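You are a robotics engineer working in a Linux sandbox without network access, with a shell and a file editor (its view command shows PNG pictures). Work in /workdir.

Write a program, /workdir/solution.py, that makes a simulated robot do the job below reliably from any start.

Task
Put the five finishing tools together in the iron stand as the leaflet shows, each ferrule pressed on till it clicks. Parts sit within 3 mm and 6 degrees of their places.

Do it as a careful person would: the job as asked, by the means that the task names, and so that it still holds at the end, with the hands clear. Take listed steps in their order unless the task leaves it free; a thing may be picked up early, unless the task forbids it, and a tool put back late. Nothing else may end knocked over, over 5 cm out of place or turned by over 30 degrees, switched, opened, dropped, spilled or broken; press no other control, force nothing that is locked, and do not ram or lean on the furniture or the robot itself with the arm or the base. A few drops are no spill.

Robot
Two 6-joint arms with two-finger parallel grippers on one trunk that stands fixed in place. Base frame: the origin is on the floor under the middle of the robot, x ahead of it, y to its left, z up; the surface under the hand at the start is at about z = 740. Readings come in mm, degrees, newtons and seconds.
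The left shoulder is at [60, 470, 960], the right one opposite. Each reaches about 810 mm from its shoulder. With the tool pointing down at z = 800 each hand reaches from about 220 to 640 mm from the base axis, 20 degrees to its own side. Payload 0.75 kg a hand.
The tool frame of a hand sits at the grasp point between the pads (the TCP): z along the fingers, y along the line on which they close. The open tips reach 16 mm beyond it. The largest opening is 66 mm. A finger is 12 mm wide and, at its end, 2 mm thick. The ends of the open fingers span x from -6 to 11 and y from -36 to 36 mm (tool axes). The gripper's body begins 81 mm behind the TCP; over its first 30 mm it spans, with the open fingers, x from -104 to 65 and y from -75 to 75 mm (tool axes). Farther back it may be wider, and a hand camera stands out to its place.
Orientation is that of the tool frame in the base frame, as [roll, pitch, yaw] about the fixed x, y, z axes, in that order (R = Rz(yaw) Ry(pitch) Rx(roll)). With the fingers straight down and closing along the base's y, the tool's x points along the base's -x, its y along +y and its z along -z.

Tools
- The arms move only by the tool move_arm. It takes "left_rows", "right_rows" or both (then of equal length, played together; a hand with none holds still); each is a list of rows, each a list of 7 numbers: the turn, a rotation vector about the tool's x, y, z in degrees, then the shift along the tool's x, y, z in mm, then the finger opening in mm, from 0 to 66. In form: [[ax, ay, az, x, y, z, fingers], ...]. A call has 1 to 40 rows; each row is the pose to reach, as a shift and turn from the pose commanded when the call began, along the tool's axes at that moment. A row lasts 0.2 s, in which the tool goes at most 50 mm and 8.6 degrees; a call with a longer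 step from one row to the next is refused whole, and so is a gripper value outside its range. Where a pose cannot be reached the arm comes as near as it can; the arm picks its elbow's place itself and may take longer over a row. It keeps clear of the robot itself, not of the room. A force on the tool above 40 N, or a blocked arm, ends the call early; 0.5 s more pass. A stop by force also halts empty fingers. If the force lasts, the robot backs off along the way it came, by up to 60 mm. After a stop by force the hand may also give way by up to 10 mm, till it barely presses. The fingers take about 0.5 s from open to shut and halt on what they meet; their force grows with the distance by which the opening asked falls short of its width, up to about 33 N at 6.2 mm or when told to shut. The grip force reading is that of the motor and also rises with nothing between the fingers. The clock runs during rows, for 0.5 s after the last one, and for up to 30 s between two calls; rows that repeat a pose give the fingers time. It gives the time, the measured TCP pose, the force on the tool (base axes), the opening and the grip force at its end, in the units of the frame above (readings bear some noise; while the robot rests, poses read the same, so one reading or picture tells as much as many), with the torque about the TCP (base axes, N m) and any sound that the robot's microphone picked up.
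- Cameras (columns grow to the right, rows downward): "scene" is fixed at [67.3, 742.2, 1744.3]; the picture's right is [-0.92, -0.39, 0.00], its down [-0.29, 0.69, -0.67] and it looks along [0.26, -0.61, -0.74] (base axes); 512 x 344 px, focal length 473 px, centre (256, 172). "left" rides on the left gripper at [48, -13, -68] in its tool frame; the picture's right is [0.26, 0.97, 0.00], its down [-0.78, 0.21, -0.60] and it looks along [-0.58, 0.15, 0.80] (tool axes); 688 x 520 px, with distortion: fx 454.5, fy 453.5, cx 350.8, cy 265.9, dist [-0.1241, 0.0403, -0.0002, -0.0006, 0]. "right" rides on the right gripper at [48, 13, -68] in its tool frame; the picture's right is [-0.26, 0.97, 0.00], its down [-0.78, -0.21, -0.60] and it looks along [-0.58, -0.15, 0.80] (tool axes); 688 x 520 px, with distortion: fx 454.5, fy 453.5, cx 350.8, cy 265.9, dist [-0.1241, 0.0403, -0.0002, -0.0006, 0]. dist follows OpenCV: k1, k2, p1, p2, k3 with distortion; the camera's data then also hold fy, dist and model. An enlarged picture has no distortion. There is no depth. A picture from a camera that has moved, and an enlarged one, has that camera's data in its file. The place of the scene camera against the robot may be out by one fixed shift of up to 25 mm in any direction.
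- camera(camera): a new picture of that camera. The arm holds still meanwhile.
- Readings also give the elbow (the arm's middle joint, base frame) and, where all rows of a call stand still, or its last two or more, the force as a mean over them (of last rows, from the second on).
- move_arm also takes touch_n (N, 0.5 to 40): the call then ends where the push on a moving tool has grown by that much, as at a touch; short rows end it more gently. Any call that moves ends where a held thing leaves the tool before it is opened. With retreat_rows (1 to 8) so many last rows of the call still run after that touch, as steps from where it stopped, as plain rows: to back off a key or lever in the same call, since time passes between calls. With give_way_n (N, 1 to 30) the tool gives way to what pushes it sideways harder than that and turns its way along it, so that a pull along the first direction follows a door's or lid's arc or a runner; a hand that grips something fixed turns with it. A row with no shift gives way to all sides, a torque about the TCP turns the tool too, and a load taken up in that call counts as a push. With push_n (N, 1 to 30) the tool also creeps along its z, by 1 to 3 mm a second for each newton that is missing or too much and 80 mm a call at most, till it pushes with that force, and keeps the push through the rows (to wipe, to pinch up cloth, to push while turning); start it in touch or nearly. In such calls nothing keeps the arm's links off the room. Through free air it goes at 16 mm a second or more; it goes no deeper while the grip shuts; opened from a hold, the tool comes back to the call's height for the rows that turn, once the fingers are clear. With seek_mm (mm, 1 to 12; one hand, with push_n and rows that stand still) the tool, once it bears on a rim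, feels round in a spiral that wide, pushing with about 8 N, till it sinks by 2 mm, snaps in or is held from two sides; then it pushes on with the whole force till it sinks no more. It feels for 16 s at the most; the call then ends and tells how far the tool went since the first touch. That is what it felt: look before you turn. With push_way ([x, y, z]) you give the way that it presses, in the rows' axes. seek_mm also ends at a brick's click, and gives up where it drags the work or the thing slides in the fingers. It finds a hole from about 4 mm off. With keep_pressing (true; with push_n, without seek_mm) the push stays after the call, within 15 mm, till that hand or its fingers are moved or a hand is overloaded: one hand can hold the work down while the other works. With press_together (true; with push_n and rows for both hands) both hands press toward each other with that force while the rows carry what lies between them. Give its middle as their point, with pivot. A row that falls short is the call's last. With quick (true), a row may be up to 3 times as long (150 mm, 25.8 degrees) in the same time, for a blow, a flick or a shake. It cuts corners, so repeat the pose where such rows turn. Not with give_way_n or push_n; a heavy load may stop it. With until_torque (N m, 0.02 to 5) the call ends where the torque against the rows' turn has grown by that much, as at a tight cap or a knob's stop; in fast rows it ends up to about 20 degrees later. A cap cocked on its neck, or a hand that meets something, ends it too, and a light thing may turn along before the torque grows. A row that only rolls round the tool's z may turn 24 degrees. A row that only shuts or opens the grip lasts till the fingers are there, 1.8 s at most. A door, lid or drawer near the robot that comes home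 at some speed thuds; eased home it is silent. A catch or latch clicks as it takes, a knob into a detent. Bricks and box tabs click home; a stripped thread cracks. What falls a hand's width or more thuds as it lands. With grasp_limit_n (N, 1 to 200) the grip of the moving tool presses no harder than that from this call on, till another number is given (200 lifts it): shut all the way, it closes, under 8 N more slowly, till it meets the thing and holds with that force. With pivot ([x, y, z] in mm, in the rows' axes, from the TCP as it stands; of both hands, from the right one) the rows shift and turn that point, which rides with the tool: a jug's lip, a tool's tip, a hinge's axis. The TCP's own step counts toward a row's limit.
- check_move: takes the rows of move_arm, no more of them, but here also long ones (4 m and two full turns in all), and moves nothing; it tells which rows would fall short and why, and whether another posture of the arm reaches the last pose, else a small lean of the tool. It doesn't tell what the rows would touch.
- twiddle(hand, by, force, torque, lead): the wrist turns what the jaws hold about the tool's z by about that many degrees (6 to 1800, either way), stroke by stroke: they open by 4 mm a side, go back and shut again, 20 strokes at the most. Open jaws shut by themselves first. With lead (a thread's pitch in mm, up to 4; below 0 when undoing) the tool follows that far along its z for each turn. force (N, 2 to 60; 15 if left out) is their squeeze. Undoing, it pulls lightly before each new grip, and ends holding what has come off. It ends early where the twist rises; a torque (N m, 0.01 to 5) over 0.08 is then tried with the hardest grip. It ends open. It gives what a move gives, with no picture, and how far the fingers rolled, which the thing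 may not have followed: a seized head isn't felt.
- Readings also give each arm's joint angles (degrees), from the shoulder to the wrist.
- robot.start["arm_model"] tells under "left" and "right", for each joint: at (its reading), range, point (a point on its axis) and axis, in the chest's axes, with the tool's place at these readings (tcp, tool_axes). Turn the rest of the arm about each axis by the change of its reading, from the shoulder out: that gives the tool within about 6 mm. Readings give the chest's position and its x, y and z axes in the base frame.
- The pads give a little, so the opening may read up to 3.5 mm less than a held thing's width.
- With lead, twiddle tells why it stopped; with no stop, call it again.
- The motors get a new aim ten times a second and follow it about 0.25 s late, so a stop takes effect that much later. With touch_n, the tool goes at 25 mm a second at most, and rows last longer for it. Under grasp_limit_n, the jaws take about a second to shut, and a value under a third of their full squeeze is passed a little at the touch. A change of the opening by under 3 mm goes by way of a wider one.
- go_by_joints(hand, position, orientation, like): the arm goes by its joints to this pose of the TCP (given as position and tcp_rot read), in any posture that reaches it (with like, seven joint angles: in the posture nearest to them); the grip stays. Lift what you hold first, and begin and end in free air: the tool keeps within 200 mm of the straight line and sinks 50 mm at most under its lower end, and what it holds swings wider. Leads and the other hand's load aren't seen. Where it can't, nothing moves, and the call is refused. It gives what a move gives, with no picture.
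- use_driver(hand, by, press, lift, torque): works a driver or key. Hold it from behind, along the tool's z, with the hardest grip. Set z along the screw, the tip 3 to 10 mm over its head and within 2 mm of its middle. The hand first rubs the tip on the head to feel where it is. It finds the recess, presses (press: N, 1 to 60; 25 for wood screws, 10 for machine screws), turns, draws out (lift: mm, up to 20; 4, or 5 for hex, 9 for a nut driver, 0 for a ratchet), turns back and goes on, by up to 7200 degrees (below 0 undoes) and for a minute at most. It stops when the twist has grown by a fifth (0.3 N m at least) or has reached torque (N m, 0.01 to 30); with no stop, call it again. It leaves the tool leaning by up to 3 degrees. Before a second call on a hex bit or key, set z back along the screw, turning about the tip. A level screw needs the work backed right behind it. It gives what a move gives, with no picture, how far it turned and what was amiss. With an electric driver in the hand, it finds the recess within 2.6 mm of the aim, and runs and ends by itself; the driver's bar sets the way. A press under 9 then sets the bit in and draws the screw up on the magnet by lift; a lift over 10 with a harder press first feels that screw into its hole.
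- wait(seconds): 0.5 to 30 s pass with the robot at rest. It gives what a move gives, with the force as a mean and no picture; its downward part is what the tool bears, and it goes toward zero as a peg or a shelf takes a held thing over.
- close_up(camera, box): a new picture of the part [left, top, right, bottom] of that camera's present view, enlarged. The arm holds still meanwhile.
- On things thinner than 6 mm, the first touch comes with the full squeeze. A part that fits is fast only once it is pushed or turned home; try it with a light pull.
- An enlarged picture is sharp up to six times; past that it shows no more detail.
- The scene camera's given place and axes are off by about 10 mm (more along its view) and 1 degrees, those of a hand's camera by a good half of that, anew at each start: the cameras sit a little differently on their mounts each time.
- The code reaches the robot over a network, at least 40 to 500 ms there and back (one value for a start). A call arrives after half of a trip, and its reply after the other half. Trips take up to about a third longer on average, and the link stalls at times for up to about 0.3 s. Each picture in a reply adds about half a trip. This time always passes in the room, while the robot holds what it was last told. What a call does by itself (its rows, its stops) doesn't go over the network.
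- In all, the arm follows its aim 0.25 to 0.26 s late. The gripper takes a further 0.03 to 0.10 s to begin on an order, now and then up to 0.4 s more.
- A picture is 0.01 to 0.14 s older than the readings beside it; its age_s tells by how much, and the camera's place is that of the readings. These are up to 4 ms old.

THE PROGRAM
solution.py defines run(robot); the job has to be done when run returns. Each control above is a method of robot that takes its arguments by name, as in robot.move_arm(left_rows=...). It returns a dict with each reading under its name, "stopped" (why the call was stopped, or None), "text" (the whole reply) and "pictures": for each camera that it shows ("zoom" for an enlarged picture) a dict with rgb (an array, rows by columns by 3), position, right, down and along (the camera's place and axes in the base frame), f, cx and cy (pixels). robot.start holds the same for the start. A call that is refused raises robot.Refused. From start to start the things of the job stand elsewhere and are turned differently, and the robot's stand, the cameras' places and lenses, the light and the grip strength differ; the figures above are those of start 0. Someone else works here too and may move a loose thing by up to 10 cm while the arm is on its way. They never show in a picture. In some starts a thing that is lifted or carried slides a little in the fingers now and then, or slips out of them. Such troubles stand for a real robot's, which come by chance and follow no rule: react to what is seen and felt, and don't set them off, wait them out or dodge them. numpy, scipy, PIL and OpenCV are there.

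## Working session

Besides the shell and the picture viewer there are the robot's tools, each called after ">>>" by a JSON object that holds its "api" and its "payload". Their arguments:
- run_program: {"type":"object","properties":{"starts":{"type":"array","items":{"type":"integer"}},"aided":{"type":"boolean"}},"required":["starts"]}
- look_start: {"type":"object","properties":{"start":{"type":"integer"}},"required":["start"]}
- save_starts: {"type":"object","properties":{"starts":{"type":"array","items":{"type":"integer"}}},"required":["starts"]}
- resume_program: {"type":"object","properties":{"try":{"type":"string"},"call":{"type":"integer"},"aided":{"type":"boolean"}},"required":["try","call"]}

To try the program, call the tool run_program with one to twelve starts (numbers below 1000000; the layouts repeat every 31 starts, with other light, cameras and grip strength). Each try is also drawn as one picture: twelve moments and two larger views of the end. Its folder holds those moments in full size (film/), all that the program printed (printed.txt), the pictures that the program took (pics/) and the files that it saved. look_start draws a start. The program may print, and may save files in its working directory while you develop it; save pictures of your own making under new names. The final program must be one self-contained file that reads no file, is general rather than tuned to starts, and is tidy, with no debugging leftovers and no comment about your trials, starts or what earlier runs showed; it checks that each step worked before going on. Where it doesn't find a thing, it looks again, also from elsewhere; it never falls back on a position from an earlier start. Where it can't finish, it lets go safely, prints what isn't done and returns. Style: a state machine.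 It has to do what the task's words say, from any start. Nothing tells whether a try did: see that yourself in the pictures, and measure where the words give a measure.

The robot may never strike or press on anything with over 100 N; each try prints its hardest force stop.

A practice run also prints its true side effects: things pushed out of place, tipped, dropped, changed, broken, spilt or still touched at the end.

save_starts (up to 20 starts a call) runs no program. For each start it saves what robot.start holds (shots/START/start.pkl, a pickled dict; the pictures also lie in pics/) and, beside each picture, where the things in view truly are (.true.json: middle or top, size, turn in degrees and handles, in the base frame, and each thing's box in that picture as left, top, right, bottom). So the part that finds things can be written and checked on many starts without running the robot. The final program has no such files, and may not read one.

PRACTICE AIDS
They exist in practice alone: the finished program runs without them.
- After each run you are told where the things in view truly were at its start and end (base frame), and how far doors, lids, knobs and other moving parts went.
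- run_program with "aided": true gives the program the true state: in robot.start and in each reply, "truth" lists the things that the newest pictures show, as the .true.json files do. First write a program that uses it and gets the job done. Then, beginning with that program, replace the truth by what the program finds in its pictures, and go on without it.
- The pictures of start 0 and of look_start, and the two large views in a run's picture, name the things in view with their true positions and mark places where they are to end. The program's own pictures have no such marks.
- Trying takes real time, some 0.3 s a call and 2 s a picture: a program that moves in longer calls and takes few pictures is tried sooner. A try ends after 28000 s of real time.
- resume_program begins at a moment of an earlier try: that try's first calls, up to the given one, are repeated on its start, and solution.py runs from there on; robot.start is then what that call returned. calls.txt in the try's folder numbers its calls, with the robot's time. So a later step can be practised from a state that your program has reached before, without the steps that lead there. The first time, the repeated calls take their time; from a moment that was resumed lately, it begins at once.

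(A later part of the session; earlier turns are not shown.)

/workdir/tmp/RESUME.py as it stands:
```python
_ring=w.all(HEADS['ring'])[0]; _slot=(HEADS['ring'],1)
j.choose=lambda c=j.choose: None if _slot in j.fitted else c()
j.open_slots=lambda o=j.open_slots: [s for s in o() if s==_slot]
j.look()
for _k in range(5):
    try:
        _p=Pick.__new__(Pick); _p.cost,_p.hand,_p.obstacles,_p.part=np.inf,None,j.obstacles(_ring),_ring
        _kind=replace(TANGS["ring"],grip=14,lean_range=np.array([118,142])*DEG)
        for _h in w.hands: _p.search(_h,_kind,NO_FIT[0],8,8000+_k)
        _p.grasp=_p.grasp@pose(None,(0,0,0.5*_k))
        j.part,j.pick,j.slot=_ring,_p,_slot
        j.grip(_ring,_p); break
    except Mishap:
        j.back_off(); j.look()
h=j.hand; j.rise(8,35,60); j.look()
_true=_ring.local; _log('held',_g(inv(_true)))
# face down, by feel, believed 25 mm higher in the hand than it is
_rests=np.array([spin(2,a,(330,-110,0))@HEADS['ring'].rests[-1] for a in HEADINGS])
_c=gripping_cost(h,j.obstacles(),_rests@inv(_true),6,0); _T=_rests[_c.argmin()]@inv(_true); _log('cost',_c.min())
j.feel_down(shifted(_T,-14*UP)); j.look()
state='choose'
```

```bash
cd /workdir && cat src/j_skill.py && cat src/d_arm.py
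```

```text
# ---------------------------------------------------------------------------------------------------------------------
# Skills: looking, travelling, picking up, setting down and fitting, with one hand at a time
# ---------------------------------------------------------------------------------------------------------------------

class Mishap(Exception):
    """Something went otherwise than planned, so the job takes stock anew."""


ROUGH, FAIR = tolerance(2, 2.5, 3, 4), tolerance(0.9, 0.8, 1.8, 2.5)
HOVER, DIP, MOST_DIPS = 2.9, 4.2, 12        # a part is lined up so high over a mouth, then aimed so deep below it


def excess(error):
    """The largest share of a weighted miss: aside, in height, in tilt or in turn."""
    return max(norm(error[:2]), abs(error[2]), norm(error[3:5]), abs(error[5]))


def squared(kind, tool, T):
    """The pose that a part at T takes when the fingers shut on it: centred between them, and square to them."""
    local = inv(tool) @ T
    axis = local[:3, 2]
    grip = local[:3, 3] + axis * np.clip((PINCH - local[:3, 3]) @ axis, 0, 2 * kind.shape.middle[2])
    return tool @ pose(turn_onto(axis, unit(axis * [1, 0, 1])), grip * [1, 0, 1]) @ pose(None, -grip) @ local


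def likeliest_spot(misses, capture):
    """How far aside of its believed place a mouth is best sought, given the spots at which dips have missed it."""
    spots = np.dstack(np.meshgrid(*[np.linspace(-3, 3, 31) * capture] * 2))
    chance = (1 + (norm(spots) / (0.8 * capture)) ** 2) ** -2.5
    for miss in misses:
        chance *= 1 - 0.7 * np.exp(-(norm(spots - miss) / capture) ** 4)
    return np.r_[spots.reshape(-1, 2)[cv2.GaussianBlur(chance, (0, 0), 4).argmax()], 0]


class Worker:
    def __init__(self, robot):
        self.robot = robot
        self.world = World(robot)
        self.hands = self.world.hands
        self.hand = self.hands[0]
        self.hint = None            # where something was last known to be before it went missing

    def obstacles(self, *without):
        return Obstacles([thing for thing in self.world.things if not thing.holder and thing not in without],
                         self.world.chart)

    # Looking

    def look(self, thorough=False):
        side = self.hand.side
        shot = self.world.digest(self.hand, self.robot.camera(camera=side)["pictures"][side])
        self.world.discover(shot, thorough)
        return shot

    def look_closely(self, point, radius):
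        """Takes an enlarged picture of so many mm round a point, as far as that is in view."""
        hand, lens = self.hand, self.hand.lens
        point = apply(inv(hand.camera()), point)
        half = np.clip(radius * lens.focal[0] / max(point[2], 40) / lens.size[1], 0.09, 0.4) * lens.size
        middle = np.clip(lens.project(point), half, lens.size - half)
        box = np.rint([*middle - half, *middle + half]).astype(int).tolist()
        return self.world.digest(hand, self.robot.close_up(camera=hand.side, box=box)["pictures"]["zoom"])

    def study(self, head):
        """Looks closely at a head to tell its motif. Tells whether it is still taken to be what it was."""
        kind = head.kind
        shot = self.look_closely(head.middle, 36)
        if head in self.world.things:
            self.world.identify(shot, head)
        return head in self.world.things and head.kind is kind

    def go_to_view(self, point, distance, toward=-UP):
        """Brings the camera of the handier hand to where it sees a point. Tells whether one could."""
        obstacles = self.obstacles()
        hands = [self.hand] if self.hand.load else self.hands
        views = [(*plan_view(hand, obstacles, point, distance, unit(toward)), hand) for hand in hands]
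        q, cost, hand = min(views, key=lambda view: view[1] + 1.0 * (view[2] is not self.hand))
        if np.isfinite(cost):
            self.use(hand)
            self.travel(q, None if hand.load else OPEN)
        return np.isfinite(cost)

    # Moving

    def verify(self, done):
        """Raises a mishap where a move was stopped, or the load is gone or is held by a narrower end."""
        hand = self.hand
        if not done:
            hand.regain(10 * (hand.tool()[2, :3] if hand.load else -UP))
            raise Mishap("the move was stopped")
        if hand.slipped:
            raise Mishap("the part slipped out")
        if hand.load and hand.width < hand.hold - 3:
            hand.hold = hand.width
            self.world.put(hand.load, hand.load.caught(), 2, holder=hand)
            raise Mishap("the part has slid")

    def use(self, hand):
        if hand is not self.hand:
            self.travel(PARKED)
            self.hand = hand

    def travel(self, q, opening=None):
        hand = self.hand
        balls = gripper_balls(max(hand.width, opening or 0))
        if hand.load:
            balls = np.r_[balls, load_balls(hand.load.kind, hand.load.local)]
        path = plan_path(hand, self.obstacles(), q, balls) if within_limits(q) else None
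        if path is None:
            raise Mishap("there is no way")
        legs = [[via] for via, before in zip(path, [hand.q, *path]) if norm(via - before) > 1e-6]
        if opening is not None and len(legs) > 1 and opening != hand.opening:
            self.verify(hand.follow(legs[:1]))
            legs = legs[1:]
        hand.opening = hand.opening if opening is None else opening
        self.verify(hand.follow(legs))

    def glide(self, tool):
        """Goes straight to a tool pose near by."""
        start = self.hand.tool()
        path = self.hand.joints(np.array([nudged(start, gap(start, tool) * share) for share in (1 / 3, 2 / 3, 1)]))
        if not within_limits(path, -2 * DEG).all():
            raise Mishap("that is out of reach")
        self.verify(self.hand.follow([path], 12))

    def miss(self, tool, point):
        """The nudge about a point (tool frame) that would bring the tool to a pose."""
        return gap(self.hand.tool() @ pose(None, point), tool @ pose(None, point))

    def steer(self, tool, point, weights, tries):
        """Nudges the tool till its weighted miss of a pose is small."""
        hand, distances = self.hand, []
        for _ in range(tries):
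            error = weights @ self.miss(tool, point)
            if excess(error) < 1:
                return
            distances.append(norm(self.miss(tool, point)[:3]))
            if len(distances) > 2 and min(distances[-3:]) > max(5, 0.7 * distances[-3]):
                hand.trim = np.zeros(6)
                raise Mishap("the hand is held up")
            self.verify(hand.nudge(cheapest_change(weights @ hand.motion(apply(hand.tool(), point)), error)))

    def approach(self, tool, point, way, stations, tolerances=ROUGH):
        """Closes in on a tool pose along a direction, making good the miss at each of some distances short of it."""
        for left in stations:
            via = shifted(tool, -way * left)
            if norm(self.miss(via, point)[:3]) > 7:
                self.glide(via)
            self.steer(via, point, np.diag(1 / (ROUGH if left else tolerances)), 4 if left else 10)

    def back_off(self):
        start = self.hand.tool()
        for distance in (7, 20, BACK_OFF):
            if within_limits(self.hand.joints(backed(start, distance))):
                self.glide(backed(start, distance))

    def rise(self, *heights):
        start = self.hand.tool()
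        for height in heights:
            if within_limits(self.hand.joints(shifted(start, height * UP))):
                self.glide(shifted(start, height * UP))

    # Picking up and setting down

    def room_at(self, tool, obstacles, opening):
        """The room that is left at a tool pose and on the way to it."""
        way = np.array([backed(tool, distance) for distance in (0, 10, 22, 37)])
        return obstacles.room(way, gripper_balls(opening)).min()

    def widest(self, tool, part, narrowest):
        """As wide an opening as leaves room."""
        obstacles, lowest = self.obstacles(part), headroom(tool, gripper_balls(0)) - 1
        for opening in narrowest + np.array([12, 8, 4]):
            if self.room_at(tool, obstacles, opening) > 3 and headroom(tool, gripper_balls(opening)) > lowest:
                return opening
        return narrowest

    def confirm(self, part, grasp, planned):
        """Looks whether a part is still where its grasp was planned."""
        self.hint = part.middle
        if not (self.look().fits.get(part) or self.look_closely(part.middle, 45).fits.get(part)):
            part.misses += 1
            raise Mishap("the part is not to be seen")
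        drift = gap(planned, part.pose @ grasp)
        if norm(drift[:3]) > 5 or norm(drift[3:]) > 7 * DEG:
            part.failed_grips = part.failed_grips[:-1]
            raise Mishap("the part has moved")

    def grip(self, part, pick):
        """Goes to a part, makes sure that it is still there and shuts the fingers on it."""
        self.use(pick.hand)
        hand, kind, planned = self.hand, part.kind, part.pose @ pick.grasp
        part.failed_grips.append(planned)
        opening = self.widest(planned, part, pick.span + 6)
        room = self.room_at(planned, self.obstacles(part), opening)
        self.travel(hand.joints(backed(planned, BACK_OFF)), opening)
        self.confirm(part, pick.grasp, planned)
        if kind.name in HEADS and part.loose and not self.study(part):
            raise Mishap("it is another head")
        clear = np.clip(22 - apply(inv(pick.grasp), kind.shape.corners)[:, 2].min(), 8, BACK_OFF)
        self.approach(part.pose @ pick.grasp, PINCH, planned[:3, 2], [clear])
        self.confirm(part, pick.grasp, planned)
        tool = part.pose @ pick.grasp
        if self.room_at(tool, self.obstacles(part), opening) < min(room, 0) - 4:
            raise Mishap("something is in the way")
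        tool = shifted(tool, UP * max(0, 0.3 - headroom(tool, gripper_balls(pick.width))))
        stations = [left for left in (18, 5) if left < clear - 4] + [0]
        self.approach(tool, PINCH, tool[:3, 2], stations, kind.grip_tolerance)
        self.verify(hand.set_fingers(0))
        if abs(hand.width + 1.5 - pick.width) > min(3.5, 0.4 * pick.width):
            self.verify(hand.set_fingers(opening))
            raise Mishap("the fingers missed the part")
        hand.load, hand.hold, part.source = part, hand.width, part.source if part.fitted else part.pose
        self.world.put(part, squared(kind, hand.tool(), part.pose), 1.5, holder=hand)

    def push_aside(self, part, shove):
        """Slides a part over the table with the shut fingers."""
        self.use(shove.hand)
        hand, planned = self.hand, part.pose @ shove.grasp
        self.travel(hand.joints(backed(planned, BACK_OFF)), 30)
        self.look()
        start = part.pose @ shove.grasp
        if part.misses or norm(gap(planned, start)[:3]) > 5:
            raise Mishap("the part has moved")
        self.verify(hand.set_fingers(1))
        self.approach(start, PINCH, start[:3, 2], [25, 8, 0], FAIR)
        self.hint = apply(shove.result, part.kind.shape.middle)
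        self.world.forget(part)
        way = unit(shove.stroke)
        self.approach(shifted(start, shove.stroke), PINCH, way, np.arange(0, norm(shove.stroke), 6)[::-1])
        self.glide(shifted(hand.tool(), 4 * (UP - way)))
        self.back_off()
        self.verify(hand.set_fingers(30))

    def let_go(self, T, give, fitted=False):
        hand, part = self.hand, self.hand.load
        opening = self.widest(hand.tool(), part, hand.width + 7.5)
        hand.load = None
        self.world.put(part, T, give, fitted=fitted)
        self.hint = part.middle
        self.verify(hand.set_fingers(opening))
        self.back_off()

    def set_down(self, rest):
        """Lowers the held part onto the table till it goes no farther, and lets go of it."""
        hand, part, held = self.hand, self.hand.load, self.hand.load.local
        tool = lambda: rest @ inv(part.local)
        off = lambda: part.middle - apply(rest, part.kind.shape.middle)
        if part.misses > 1 or part.troubles > 3:
            return self.feel_down(tool())
        self.travel(hand.joints(shifted(tool(), 22 * UP)))
        self.look()
        if part.misses > 1 or part.shifted_from(held):
            raise Mishap("the held part has shifted")
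        low = min(headroom(tool(), gripper_balls(hand.width)), 0)
        self.approach(shifted(tool(), -low * UP), apply(part.local, part.kind.shape.middle), -UP, (8, 2.5))
        for _ in range(3):
            if off()[2] + low < -0.5 or self.press(tool(), off()[2] + low + 1.5, FAIR) < 0.5:
                break
        self.let_go(shifted(rest, off() * [1, 1, 0]), 2.5)

    def feel_down(self, tool):
        """Lowers a part that may hang otherwise than believed till the hand stalls, and leaves it to be found anew."""
        hand, part = self.hand, self.hand.load
        above = hand.joints(np.array([shifted(tool, height * UP) for height in (60, 35, 22)]))
        self.travel(above[within_limits(above).argmax()])
        stalls = 0
        for _ in range(20):
            left = (hand.tool() - tool)[2, 3]
            if left > 0.5 and stalls < 2:
                stalls = stalls + 1 if self.press(tool, min(left + 1.5, 6), FAIR) < 1 else 0
        self.let_go(part.pose, 5)
        self.world.forget(part)

    def put_back(self):
        """Sets the held part down where it came from, or else wherever it can be let go of."""
        hand, part, obstacles = self.hand, self.hand.load, self.obstacles()
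        cost = gripping_cost(hand, obstacles, part.source[None] @ inv(part.local), hand.width, -2)[0]
        self.set_down(part.source if np.isfinite(cost) else lowest_pose(hand, obstacles, part))

    def press(self, tool, step, tolerances):
        """Pushes the held part down by a step, on the upright line through a tool pose. Tells how far it went."""
        hand, part = self.hand, self.hand.load
        before = part.pose[2, 3]
        error = self.miss(tool, part.local[:3, 3])
        error[2] = -step
        J = hand.motion(part.pose[:3, 3])
        self.verify(hand.nudge(cheapest_change(J / tolerances[:, None], error / tolerances), False))
        return before - part.pose[2, 3]

    # Fitting

    def look_at_joint(self, mouth):
        """Looks how the held part stands to the mouth that it is to enter."""
        part, held = self.hand.load, self.hand.load.local
        radius = 22 if part.kind is FERRULE else 40
        if part.kind is HANDLE or not self.look_closely(mouth[:3, 3] + 0.3 * radius * UP, radius).fits.get(part):
            self.look()
        if part.misses > 2 or part.shifted_from(held):
            raise Mishap("the held part has shifted")

    def enter(self, place):
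        """Lines the held part up just over its place and dips it, time and again, till it goes in."""
        hand, part = self.hand, self.hand.load
        kind = part.kind
        tolerances = tolerance(0.22 + 0.44 * kind.capture, 1.9, 2, 2.5 if kind.fold else 15)
        mouth = lambda: place() @ pose(None, kind.depth * UP)
        tool = lambda shift: shifted(mouth(), shift) @ inv(part.local)
        off = lambda: (part.pose - mouth())[:3, 3]
        self.approach(tool(0 * UP), part.local[:3, 3], -UP, [11])
        if kind is FERRULE:
            self.look_at_joint(mouth())
        self.approach(tool(0 * UP), part.local[:3, 3], -UP, [5])
        misses = []
        for _ in range(MOST_DIPS):
            self.look_at_joint(mouth())
            aside = likeliest_spot(misses, kind.capture)
            dip = hand.motion(part.pose[:3, 3])[:3, 1]          # the shoulder alone dips the most steadily
            weights = np.diag(1 / tolerances)
            weights[:2, 2] = -dip[:2] / dip[2] / tolerances[:2]
            self.steer(tool(aside + dip / dip[2] * HOVER), part.local[:3, 3], weights, 10)
            self.verify(hand.nudge(np.eye(6)[1] * -(off()[2] + DIP) / dip[2], False))
            spot = off()[:2]
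            if off()[2] > -2 and (norm(spot - aside[:2]) < 1.3 * kind.capture or abs(off()[2]) > 1):
                self.press(tool(np.r_[spot, 0]), 3.5, tolerances / [1, 1, 2, 1, 1, 1])
            if off()[2] < -2:
                return
            misses.append(spot)
            self.verify(hand.nudge(np.eye(6)[1] * (HOVER + 0.5 - off()[2]) / dip[2], False))
        raise Mishap("the part does not go in")

    def push_home(self, place):
        """Pushes the held part down till it sits, and a ferrule till it has clicked."""
        hand, part = self.hand, self.hand.load
        tolerances = tolerance(0.6, 0.8, 1.2, 0.8 if part.kind.fold else 8)
        left = lambda: (part.pose - place())[2, 3]
        extra, clicks = 0.0, hand.clicks
        for _ in range(16):
            went = self.press(place() @ inv(part.local), np.clip(left() + 2.5, 2.5, 5) + extra, tolerances)
            part.clicked |= hand.clicks > clicks
            extra += 2 * (went < 0.7)
            sits = part.clicked if part.kind is FERRULE else left() < 2 and went < 0.7
            if sits or extra > 8 or left() < -3:
                break
        self.verify(hand.nudge(np.zeros(6), False))
        part.clicked |= hand.clicks > clicks
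# ---------------------------------------------------------------------------------------------------------------------
# The arms: waist, shoulder, elbow, forearm roll, wrist and tool roll
# ---------------------------------------------------------------------------------------------------------------------

SHOULDERS = {"left": (60, 470, 960), "right": (60, -470, 960)}
UPPER_ARM, FOREARM, HAND = (59.55, 0, 300), 300.0, 199.73
JOINTS = [(2, (0, 0, 0)), (1, (0, 0, 0)), (1, UPPER_ARM), (2, (0, 0, FOREARM)), (1, (0, 0, 0)), (2, (0, 0, HAND))]
LOWEST = np.array([-130, -70, 20, -173, 6, -173]) * DEG
HIGHEST = np.array([130, 71, 160, 173, 123, 173]) * DEG
PLAY = np.array([0.3, 0.75, 0.42, 0.15, 0.17, 0.25]) * DEG          # how far friction lets each joint trail its aim
SCATTER = np.array([0.08, 0.12, 0.25, 0.08, 0.05, 0.1]) * DEG       # how much more a joint misses when it is driven
SAG = np.array([[0, 0, 0], [1.0, 0.5, 0.2], [0, 0.7, 0.15], [0, 0, 2.3], [0, 0, 0.7], [0, 0, 0]]) * DEG
OPEN = 66.0


def links(base, q):
    frames = [base]
    for k, (axis, origin) in enumerate(JOINTS):
        frames.append(frames[-1] @ spin(axis, q[..., k], origin))
    return frames[1:]


def joints_for(base, T):
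    """The joint angles that put the tool at one pose or at each of many; NaN where that is too far."""
    T = inv(base) @ T
    wrist = T[..., :3, 3] - HAND * T[..., :3, 2]
    upper, crank = norm(UPPER_ARM), np.arctan2(UPPER_ARM[0], UPPER_ARM[2])
    cosine = (norm(wrist) ** 2 - upper ** 2 - FOREARM ** 2) / (2 * upper * FOREARM)
    bend = np.arccos(np.where(abs(cosine) <= 1, cosine, np.nan))
    waist = np.arctan2(wrist[..., 1], wrist[..., 0])
    lean = np.arctan2(norm(wrist[..., :2]), wrist[..., 2])
    lean = lean - np.arctan2(FOREARM * np.sin(bend), upper + FOREARM * cosine)
    M = spin(1, -lean - bend) @ spin(2, -waist) @ T
    return np.stack([waist, lean - crank, bend + crank, np.arctan2(M[..., 1, 2], M[..., 0, 2]),
                     np.arccos(np.clip(M[..., 2, 2], -1, 1)), np.arctan2(M[..., 2, 1], -M[..., 2, 0])], -1)


def within_limits(q, margin=0.0):
    return ((q > LOWEST + margin) & (q < HIGHEST - margin)).all(-1)


def jacobian(frames):
    """How each joint nudges the tool."""
    axes = np.array([frame[:3, axis] for frame, (axis, _) in zip(frames, JOINTS)])
    levers = np.array([frames[-1][:3, 3] - frame[:3, 3] for frame in frames])
    return np.c_[np.cross(axes, levers), axes].T


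def sag(q):
    """How far gravity pulls each joint off its aim."""
    frames = links(np.eye(4), q)
    spans = np.diff([frames[k][..., :3, 3] for k in (1, 2, 3, 5)], axis=0) / FOREARM
    axes = np.stack([frame[..., :3, axis] for frame, (axis, _) in zip(frames, JOINTS)])
    return np.einsum("js,j...x,s...x->...j", SAG, axes, np.cross(UP, spans))


class Arm:
    """Drives one arm to joint readings. A joint trails its aim by its sag, by its play and by a rest that is learnt."""

    def __init__(self, robot, side):
        self.robot, self.side = robot, side
        self.base = pose(None, SHOULDERS[side])
        self.signs = np.array([-1, 1, 1, -1, 1, -1] if side == "left" else [1] * 6)
        self.aim = None                     # the commanded tool pose
        self.way = np.zeros(6)              # which way each joint was last driven
        self.trim = np.zeros(6)
        self.opening = OPEN
        self.clicks = 0
        self.read(robot.start)

    def read(self, reply):
        value = lambda name: np.array(reply[f"{self.side}_{name}"], float)
        coarse = np.delete(value("joint angles"), 2) * self.signs * DEG
        frames = links(self.base, coarse)
        tool = pose(Rotation.from_euler("xyz", value("tcp_rot") * DEG).as_matrix(), value("position"))
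        weights = np.repeat([1 / 0.06, 1 / (0.06 * DEG)], 3)
        A = np.r_[jacobian(frames) * weights[:, None], np.eye(6) / (0.03 * DEG)]
        self.q = coarse + np.linalg.lstsq(A, np.r_[gap(frames[-1], tool) * weights, np.zeros(6)], rcond=None)[0]
        self.width = float(value("grip_width"))
        self.clicks += any(sound in reply["text"] for sound in ("snap", "click"))

    def aim_for(self, q, way):
        return links(self.base, q - sag(q) - self.trim + PLAY * way)[-1]

    def jump(self, q):
        """Goes by the robot's own joint move, after which the commanded pose is known."""
        aim = self.aim_for(q, 0)
        like = np.insert(q * self.signs / DEG, 2, 0)
        angles = Rotation.from_matrix(aim[:3, :3]).as_euler("xyz", degrees=True)
        self.read(self.robot.go_by_joints(hand=self.side, position=aim[:3, 3].tolist(), orientation=angles.tolist(),
                                          like=like.tolist()))
        self.aim = aim

    def send(self, aims, opening=None):
        """Commands tool poses, one a row. Tells whether all of them ran."""
        self.opening = self.opening if opening is None else float(opening)
        rows = [[*(rotvec(T[:3, :3]) / DEG), *T[:3, 3], self.opening] for T in inv(self.aim) @ np.array(aims)]
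        reply = self.robot.move_arm(**{f"{self.side}_rows": np.round(rows, 4).tolist()})
        self.aim = aims[-1]
        self.read(reply)
        return not reply["stopped"]

    def follow(self, legs, pace=32.0):
        """Runs along legs, each a list of joint waypoints, at most so many mm a row and slower at each leg's ends."""
        aims, before = [], self.q
        for leg in legs:
            path = np.r_[[before], leg]
            fine = np.concatenate([np.linspace(a, b, 8, endpoint=False) for a, b in zip(path, path[1:])] + [path[-1:]])
            tools = links(self.base, fine)[-1]
            strides = [max(norm(s[:3]), 260 * norm(s[3:]), 1e-6) for s in map(gap, tools, tools[1:])]
            marks = np.r_[0, np.cumsum(strides)]
            count = int(marks[-1] / pace) + 1
            speeds = np.ones(1) if marks[-1] < pace / 3 else np.r_[0.3, 0.7, np.ones(count - 1), 0.6, 0.2]
            for q in np.array([np.interp(np.cumsum(speeds) / speeds.sum() * marks[-1], marks, c) for c in fine.T]).T:
                self.way = np.where(abs(q - before) > 0.02 * DEG, np.sign(q - before), self.way)
                aims.append(self.aim_for(q, self.way))
                before = q
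        aims = spaced(self.aim, aims) + aims[-1:]
        done = all(self.send(aims[k:k + 40]) for k in range(0, len(aims), 40)) and abs(self.q - before).max() < 6 * DEG
        self.learn(before, 0.5 * done)
        return done

    def nudge(self, change, free=True):
        """Turns some joints a little; the others are aimed at the middle of their play, where they stay put."""
        goal = self.q + change
        self.way = np.sign(change)
        done = self.send(spaced(self.aim, [self.aim_for(goal, self.way)]))
        self.learn(goal, 0.25 * (done and free))
        return done

    def learn(self, goal, share):
        self.trim = np.clip(self.trim + share * (self.q - goal), -1.0 * DEG, 1.0 * DEG)

    def set_fingers(self, opening):
        """Moves the fingers while the arm rests in the middle of its play."""
        return self.nudge(np.zeros(6), False) and self.send([self.aim] * 2, opening)

    def regain(self, shift):
        """After a stop the commanded pose is not known: gets clear by a shift (tool axes) and commands it anew."""
        self.read(self.robot.move_arm(**{f"{self.side}_rows": [[0, 0, 0, *map(float, shift), self.opening]] * 2}))
        self.jump(self.q)


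def cheapest_change(J, error):
    """The joint change that best removes a weighted error, counting the scatter of each joint that is driven."""
    options = []
    for chosen in itertools.product((0, 1), repeat=6):
        A = J * chosen
        change = np.linalg.solve(A.T @ A + np.eye(6) / (3 * DEG) ** 2, A.T @ error) * chosen
        options.append((norm(error - A @ change) ** 2 + ((A * SCATTER) ** 2).sum(), change))
    return min(options[1:], key=lambda option: option[0])[1]


def spaced(start, aims):
    """The aims, with more between them where a row would be too long."""
    result = []
    for a, b in zip([start, *aims], aims):
        step = gap(a, b)
        count = int(max(norm(step[:3]) / 48, norm(step[3:]) / (8.3 * DEG))) + 1
        result += [nudged(a, step * k / count) for k in range(1, count + 1)]
    return result
```

```bash
cd /workdir && cat dev/resume.py && cat dev/summ.sh && cat dev/f.sh && cat dev/devlog.py
```

```text
# ---- development resume harness: tmp/RESUME holds "RUN SNAP STATE [python]" ----
class _U2(_pk.Unpickler):
    def persistent_load(s,p):
        if p[0]=='kind': return {'stand':STAND,'handle':HANDLE,'ferrule':FERRULE,**HEADS}[p[1]]
        if p[0]=='class': return globals()[p[1]]
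        if p[0]=='chart':
            z=np.load(s.dir+'/chart.npz'); old=Chart.carve; Chart.carve=staticmethod(lambda _:(z['clutter'],z['wall']<=0)); c=Chart([1]); Chart.carve=staticmethod(old); return c
def run(robot):
    name,n,state,*code=open('/workdir/tmp/RESUME').read().split(None,3)
    d='/workdir/runs/'+name; u=_U2(open(f'{d}/snap/{n}.pkl','rb')); u.dir=d; w,h,_=u.load()
    spy=_Spy(robot)
    for t in w.things:
        for k,v in vars(Thing(STAND,np.eye(4))).items(): vars(t).setdefault(k,v)
    for hand in w.hands:
        hand.robot=spy; hand.lens=Picture(robot.camera(camera=hand.side)['pictures'][hand.side]); vars(hand).setdefault('hold',hand.width); q=hand.q; hand.read(robot.start); _log('resumed',(hand.q-q)/DEG)
    old=globals()['World']; globals()['World']=lambda r:w; j=_J[0]=Job(spy); globals()['World']=old
    j.hand,j.part,j.shots=h,h.load,[None]
    for t in w.things:
        if t.fitted: j.fitted[t.kind,int(np.argmin([abs(apply(inv(w.stand.pose),t.pose[:3,3])[0]-x) for x in SOCKETS]))]=t
    if h.load: j.slot=next(s for s in j.open_slots() if suits(h.load,s))
    j.reachable=set(w.things)
    def begin():
        globals().update(j=j,w=w,h=h,spy=spy); exec(open('/workdir/tmp/RESUME.py').read(),globals())
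        j.verify(True); return getattr(j,state)
    j.begin=begin
    try: j.run()
    except _Out: _log('CAPPED')
    except Exception: _log('CRASH',_tb.format_exc())
    _log('END',f'real {(_now()-_T0[0])/60:.0f} min')
#!/bin/bash
# usage: summ.sh RUNNUMBER [pattern]
cd /workdir
for d in runs/$1_start*; do echo "== ${d#runs/} $(grep -h 'END ' $d/log.txt | grep -v MEND | cut -c1-70) | dips $(grep -c ' dip ' $d/log.txt) relay $(grep -c RELAY $d/log.txt) search $(grep -c SEARCH $d/log.txt) tang $(grep -c 'PICK.* w6 ' $d/log.txt)"; grep -h "${2:-MISHAP\|CRASH\|CAPPED\|SHOVE\|MEND\|STOPPED\|REFUSED\|DOUBT}" $d/log.txt | sed 's/ t[0-9]* c[0-9]*\]/]/' | cut -c1-${3:-90} | head -${4:-12}; done
f () 
{ 
    awk -v a=$2 -v b=$3 '{n=substr($1,2)+0} n>=a && n<=b' runs/$1/log.txt | sed 's/ t[0-9]* c[0-9]*\]/]/' | cut -c1-${4:-130}
}
# ---- development logger ----
import pickle as _pk, time as _tm, traceback as _tb, os as _os, resource as _rs
cv2.setNumThreads(1)
np.set_printoptions(precision=1,suppress=True,linewidth=200,floatmode='fixed')
_LOG=[None]; _N=[0,0,0.0]; _U=np.array([1,1,1,DEG,DEG,DEG]); _T0=[0]; _F=[None]; _CAP=float(open("/workdir/tmp/CAP").read())*60; _CALLS=3200
class _Out(BaseException): pass
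def _log(*a):
    if _LOG[0] is None: _LOG[0]=open('log.txt','w')
    print(f'[{_N[0]} t{_N[2]:.0f} c{_tm.process_time():.0f}]',*a,file=_LOG[0],flush=True)
class _P(_pk.Pickler):
    def persistent_id(s,o):
        if isinstance(o,Kind) and o.name!='fingers': return ('kind',o.name)
        if isinstance(o,type) and o.__module__==__name__: return ('class',o.__name__)
        if isinstance(o,Chart): return ('chart',0)
        if isinstance(o,Picture): return ('lens',0)
        if isinstance(o,_Spy): return ('robot',0)
class _Spy:
    def __init__(s,r): s.r=r; s.start=r.start; s.Refused=r.Refused; _T0[0]=_now()
    def __getattr__(s,n):
        def f(**k):
            _N[0]+=1
            if _N[0]>_CALLS or _now()-_T0[0]>_CAP or _os.path.exists('/workdir/tmp/STOP'): raise _Out()
            try: r=getattr(s.r,n)(**k)
            except s.Refused as e: _log('REFUSED',n,str(e)[:200]); raise
            _N[2]=r.get('time',_N[2]); _F[0]=r
            if r.get('stopped'): _log('STOPPED',str(r['stopped'])[:150])
            if 'heard' in r['text']: _log('HEARD',r['text'][r['text'].index('heard'):].split('\n')[0][:80])
            return r
        return f
def _wrap(cls,name,before=None,after=None):
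    old=getattr(cls,name)
    def new(s,*a,**k):
        if before: before(s,*a,**k)
        try: r=old(s,*a,**k)
        except Mishap as e:
            if not hasattr(e,'told'): e.told=1; _log('MISHAP',name,e)
            raise
        if after: after(s,r,*a,**k)
        return r
    new.__name__=name; setattr(cls,name,new)
def _snap(w,hand,data):
    _N[1]+=1; _os.makedirs('snap',exist_ok=True); w._before={t:t.pose for t in w.things}
    d={k:v for k,v in data.items() if k!='rgb'}; d['png']=cv2.imencode('.png',np.ascontiguousarray(data['rgb']))[1]
    with open(f'snap/{_N[1]}.pkl','wb') as f: _P(f).dump((w,hand,d))
    if getattr(w,'_chart',None)!=id(w.chart):
        w._chart=id(w.chart); np.savez_compressed('chart.npz',clutter=w.chart.clutter,wall=w.chart.wall.astype(np.float16))
def _short(t): return (t.colour or t.kind.name)[:4]+('*' if t.holder else '^' if t.fitted else '')
def _dig(w,sh,hand,data):
    _log(f' pic{_N[1]}','wide' if sh.picture.dist.any() else 'zoom',hand.side[0],' '.join(f'{_short(t)}:'+(f'{f.agreement:.2f}/{norm((t.pose-w._before[t])[:3,3]):.1f}' if f else 'x%d'%t.misses) for t,f in sh.fits.items() if f or t.misses or t.holder))
    del w._before
_wrap(World,'digest',_snap,_dig)
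_wrap(World,'forget',lambda w,t:_log('  forget',t.name,t.middle))
_wrap(Belief,'add',lambda b,t,c:isinstance(t,Thing) and _log('  new',t.name,t.middle,f'tilt {np.arccos(np.clip(t.pose[2,2],-1,1))/DEG:.0f}'))
_wrap(World,'identify',None,lambda w,r,sh,h:_log('  ident',h.name,h.middle,h.close_looks,'|',' '.join(f'{v:.1f}' for v in h.likeness.values())))
def _part(j): return j.part.name+str(j.part.middle) if j.part else ''
for _n in 'begin survey find_stand search choose weigh_up relay fit doubt_stand seat release check mend review recover finish'.split():
    _wrap(Job,_n,lambda j,_n=_n:_log(_n.upper(),j.slot and slot_name(*j.slot) if _n in('fit','mend') else [slot_name(*s) for s in j.missing()] if _n=='search' else f'depth {j.depth():.1f}' if _n in('seat','release') else ''))
def _g(g): return f'lean {np.arccos(-g[2,2])/DEG:.0f}{"f" if g[2,0]>0 else ""} cant {np.arcsin(g[2,1])/DEG:.0f}'
_wrap(Job,'pick_up',lambda j:_log('PICK',_part(j),j.pick.hand.side,f'cost {j.pick.cost:.1f} w{j.pick.width:.0f}',_g(j.pick.grasp),'slot' if j.slot else 'FETCH'))
_wrap(Job,'shove',lambda j:_log('SHOVE',_part(j),j.pick.hand.side,f'cost {j.pick.cost:.1f}',j.pick.stroke,'->',apply(j.pick.result,j.part.kind.shape.middle)))
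_wrap(Job,'choose_turn',None,lambda j,r:_log(f'  turn cost {r:.1f}',_g(inv(j.hand.load.local)),'pinch at',apply(inv(j.hand.load.local),PINCH)))
def _off(j,s):
    o=inv(j.planned_place(*s))@j.fitted[s].pose; f=s[0].fold
    return f'{o[:3,3]} tilt {np.arccos(min(o[2,2],1))/DEG:.1f}'+(f' yaw {wrap(heading(o[:2,0]),2*np.pi/f)/DEG:.1f}' if f else '')
_wrap(Job,'fault',None,lambda j,r,s:_log('  fault',slot_name(*s),r,_off(j,s)))
_wrap(Worker,'steer',lambda j,*a:setattr(j,'_n',_N[0]),lambda j,r,T,p,w,n:n>4 and _log('  steer',f'{excess(w@j.miss(T,p)):.1f}',_N[0]-j._n,j.miss(T,p)/_U))
_wrap(Worker,'press',None,lambda j,r,T,s,t:_log(f'  press {s:.1f} went {r:.1f}',j.miss(T,j.hand.load.local[:3,3])/_U,'F',np.array(_F[0][j.hand.side+'_ft_force'])))
_wrap(Worker,'travel',None,lambda j,r,q,*a:abs(j.hand.q-q).max()>2*DEG and _log('  travel miss',(j.hand.q-q)/DEG,q/DEG))
_wrap(Worker,'grip',None,lambda j,r,*a:_log('  width',j.hand.width))
_wrap(Worker,'set_down',lambda j,T:_log('  set down',T[:3,3]))
_J=[None]; _NU=[None]
def _nudge(h,r,change,free=True):
    j=_J[0]
    if not free and h.load and j.turn is not None and change[1] and not change[[0,2,3,4,5]].any() and sys._getframe(2).f_code.co_name=='enter':
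        _log('  dip' if change[1]>0 else '  lift',(j.part.pose-j.goal())[:3,3]-j.part.kind.depth*UP)
    if _NU[0] is None: _NU[0]=open('nudges.txt','w')
    print(_N[0],h.side[0],int(free),*np.round(np.r_[h._q0,change,h.q-h._q0,h.trim]/DEG,3),file=_NU[0],flush=True)
import sys
_wrap(Arm,'nudge',lambda h,*a:setattr(h,'_q0',h.q),_nudge)
def run(robot):
    try: _J[0]=Job(_Spy(robot)); _J[0].run()
    except _Out: _log('CAPPED')
    except Exception: _log('CRASH',_tb.format_exc())
    _log('END',f'real {(_now()-_T0[0])/60:.0f} min, rss {_rs.getrusage(0).ru_maxrss/1000:.0f} MB')
```

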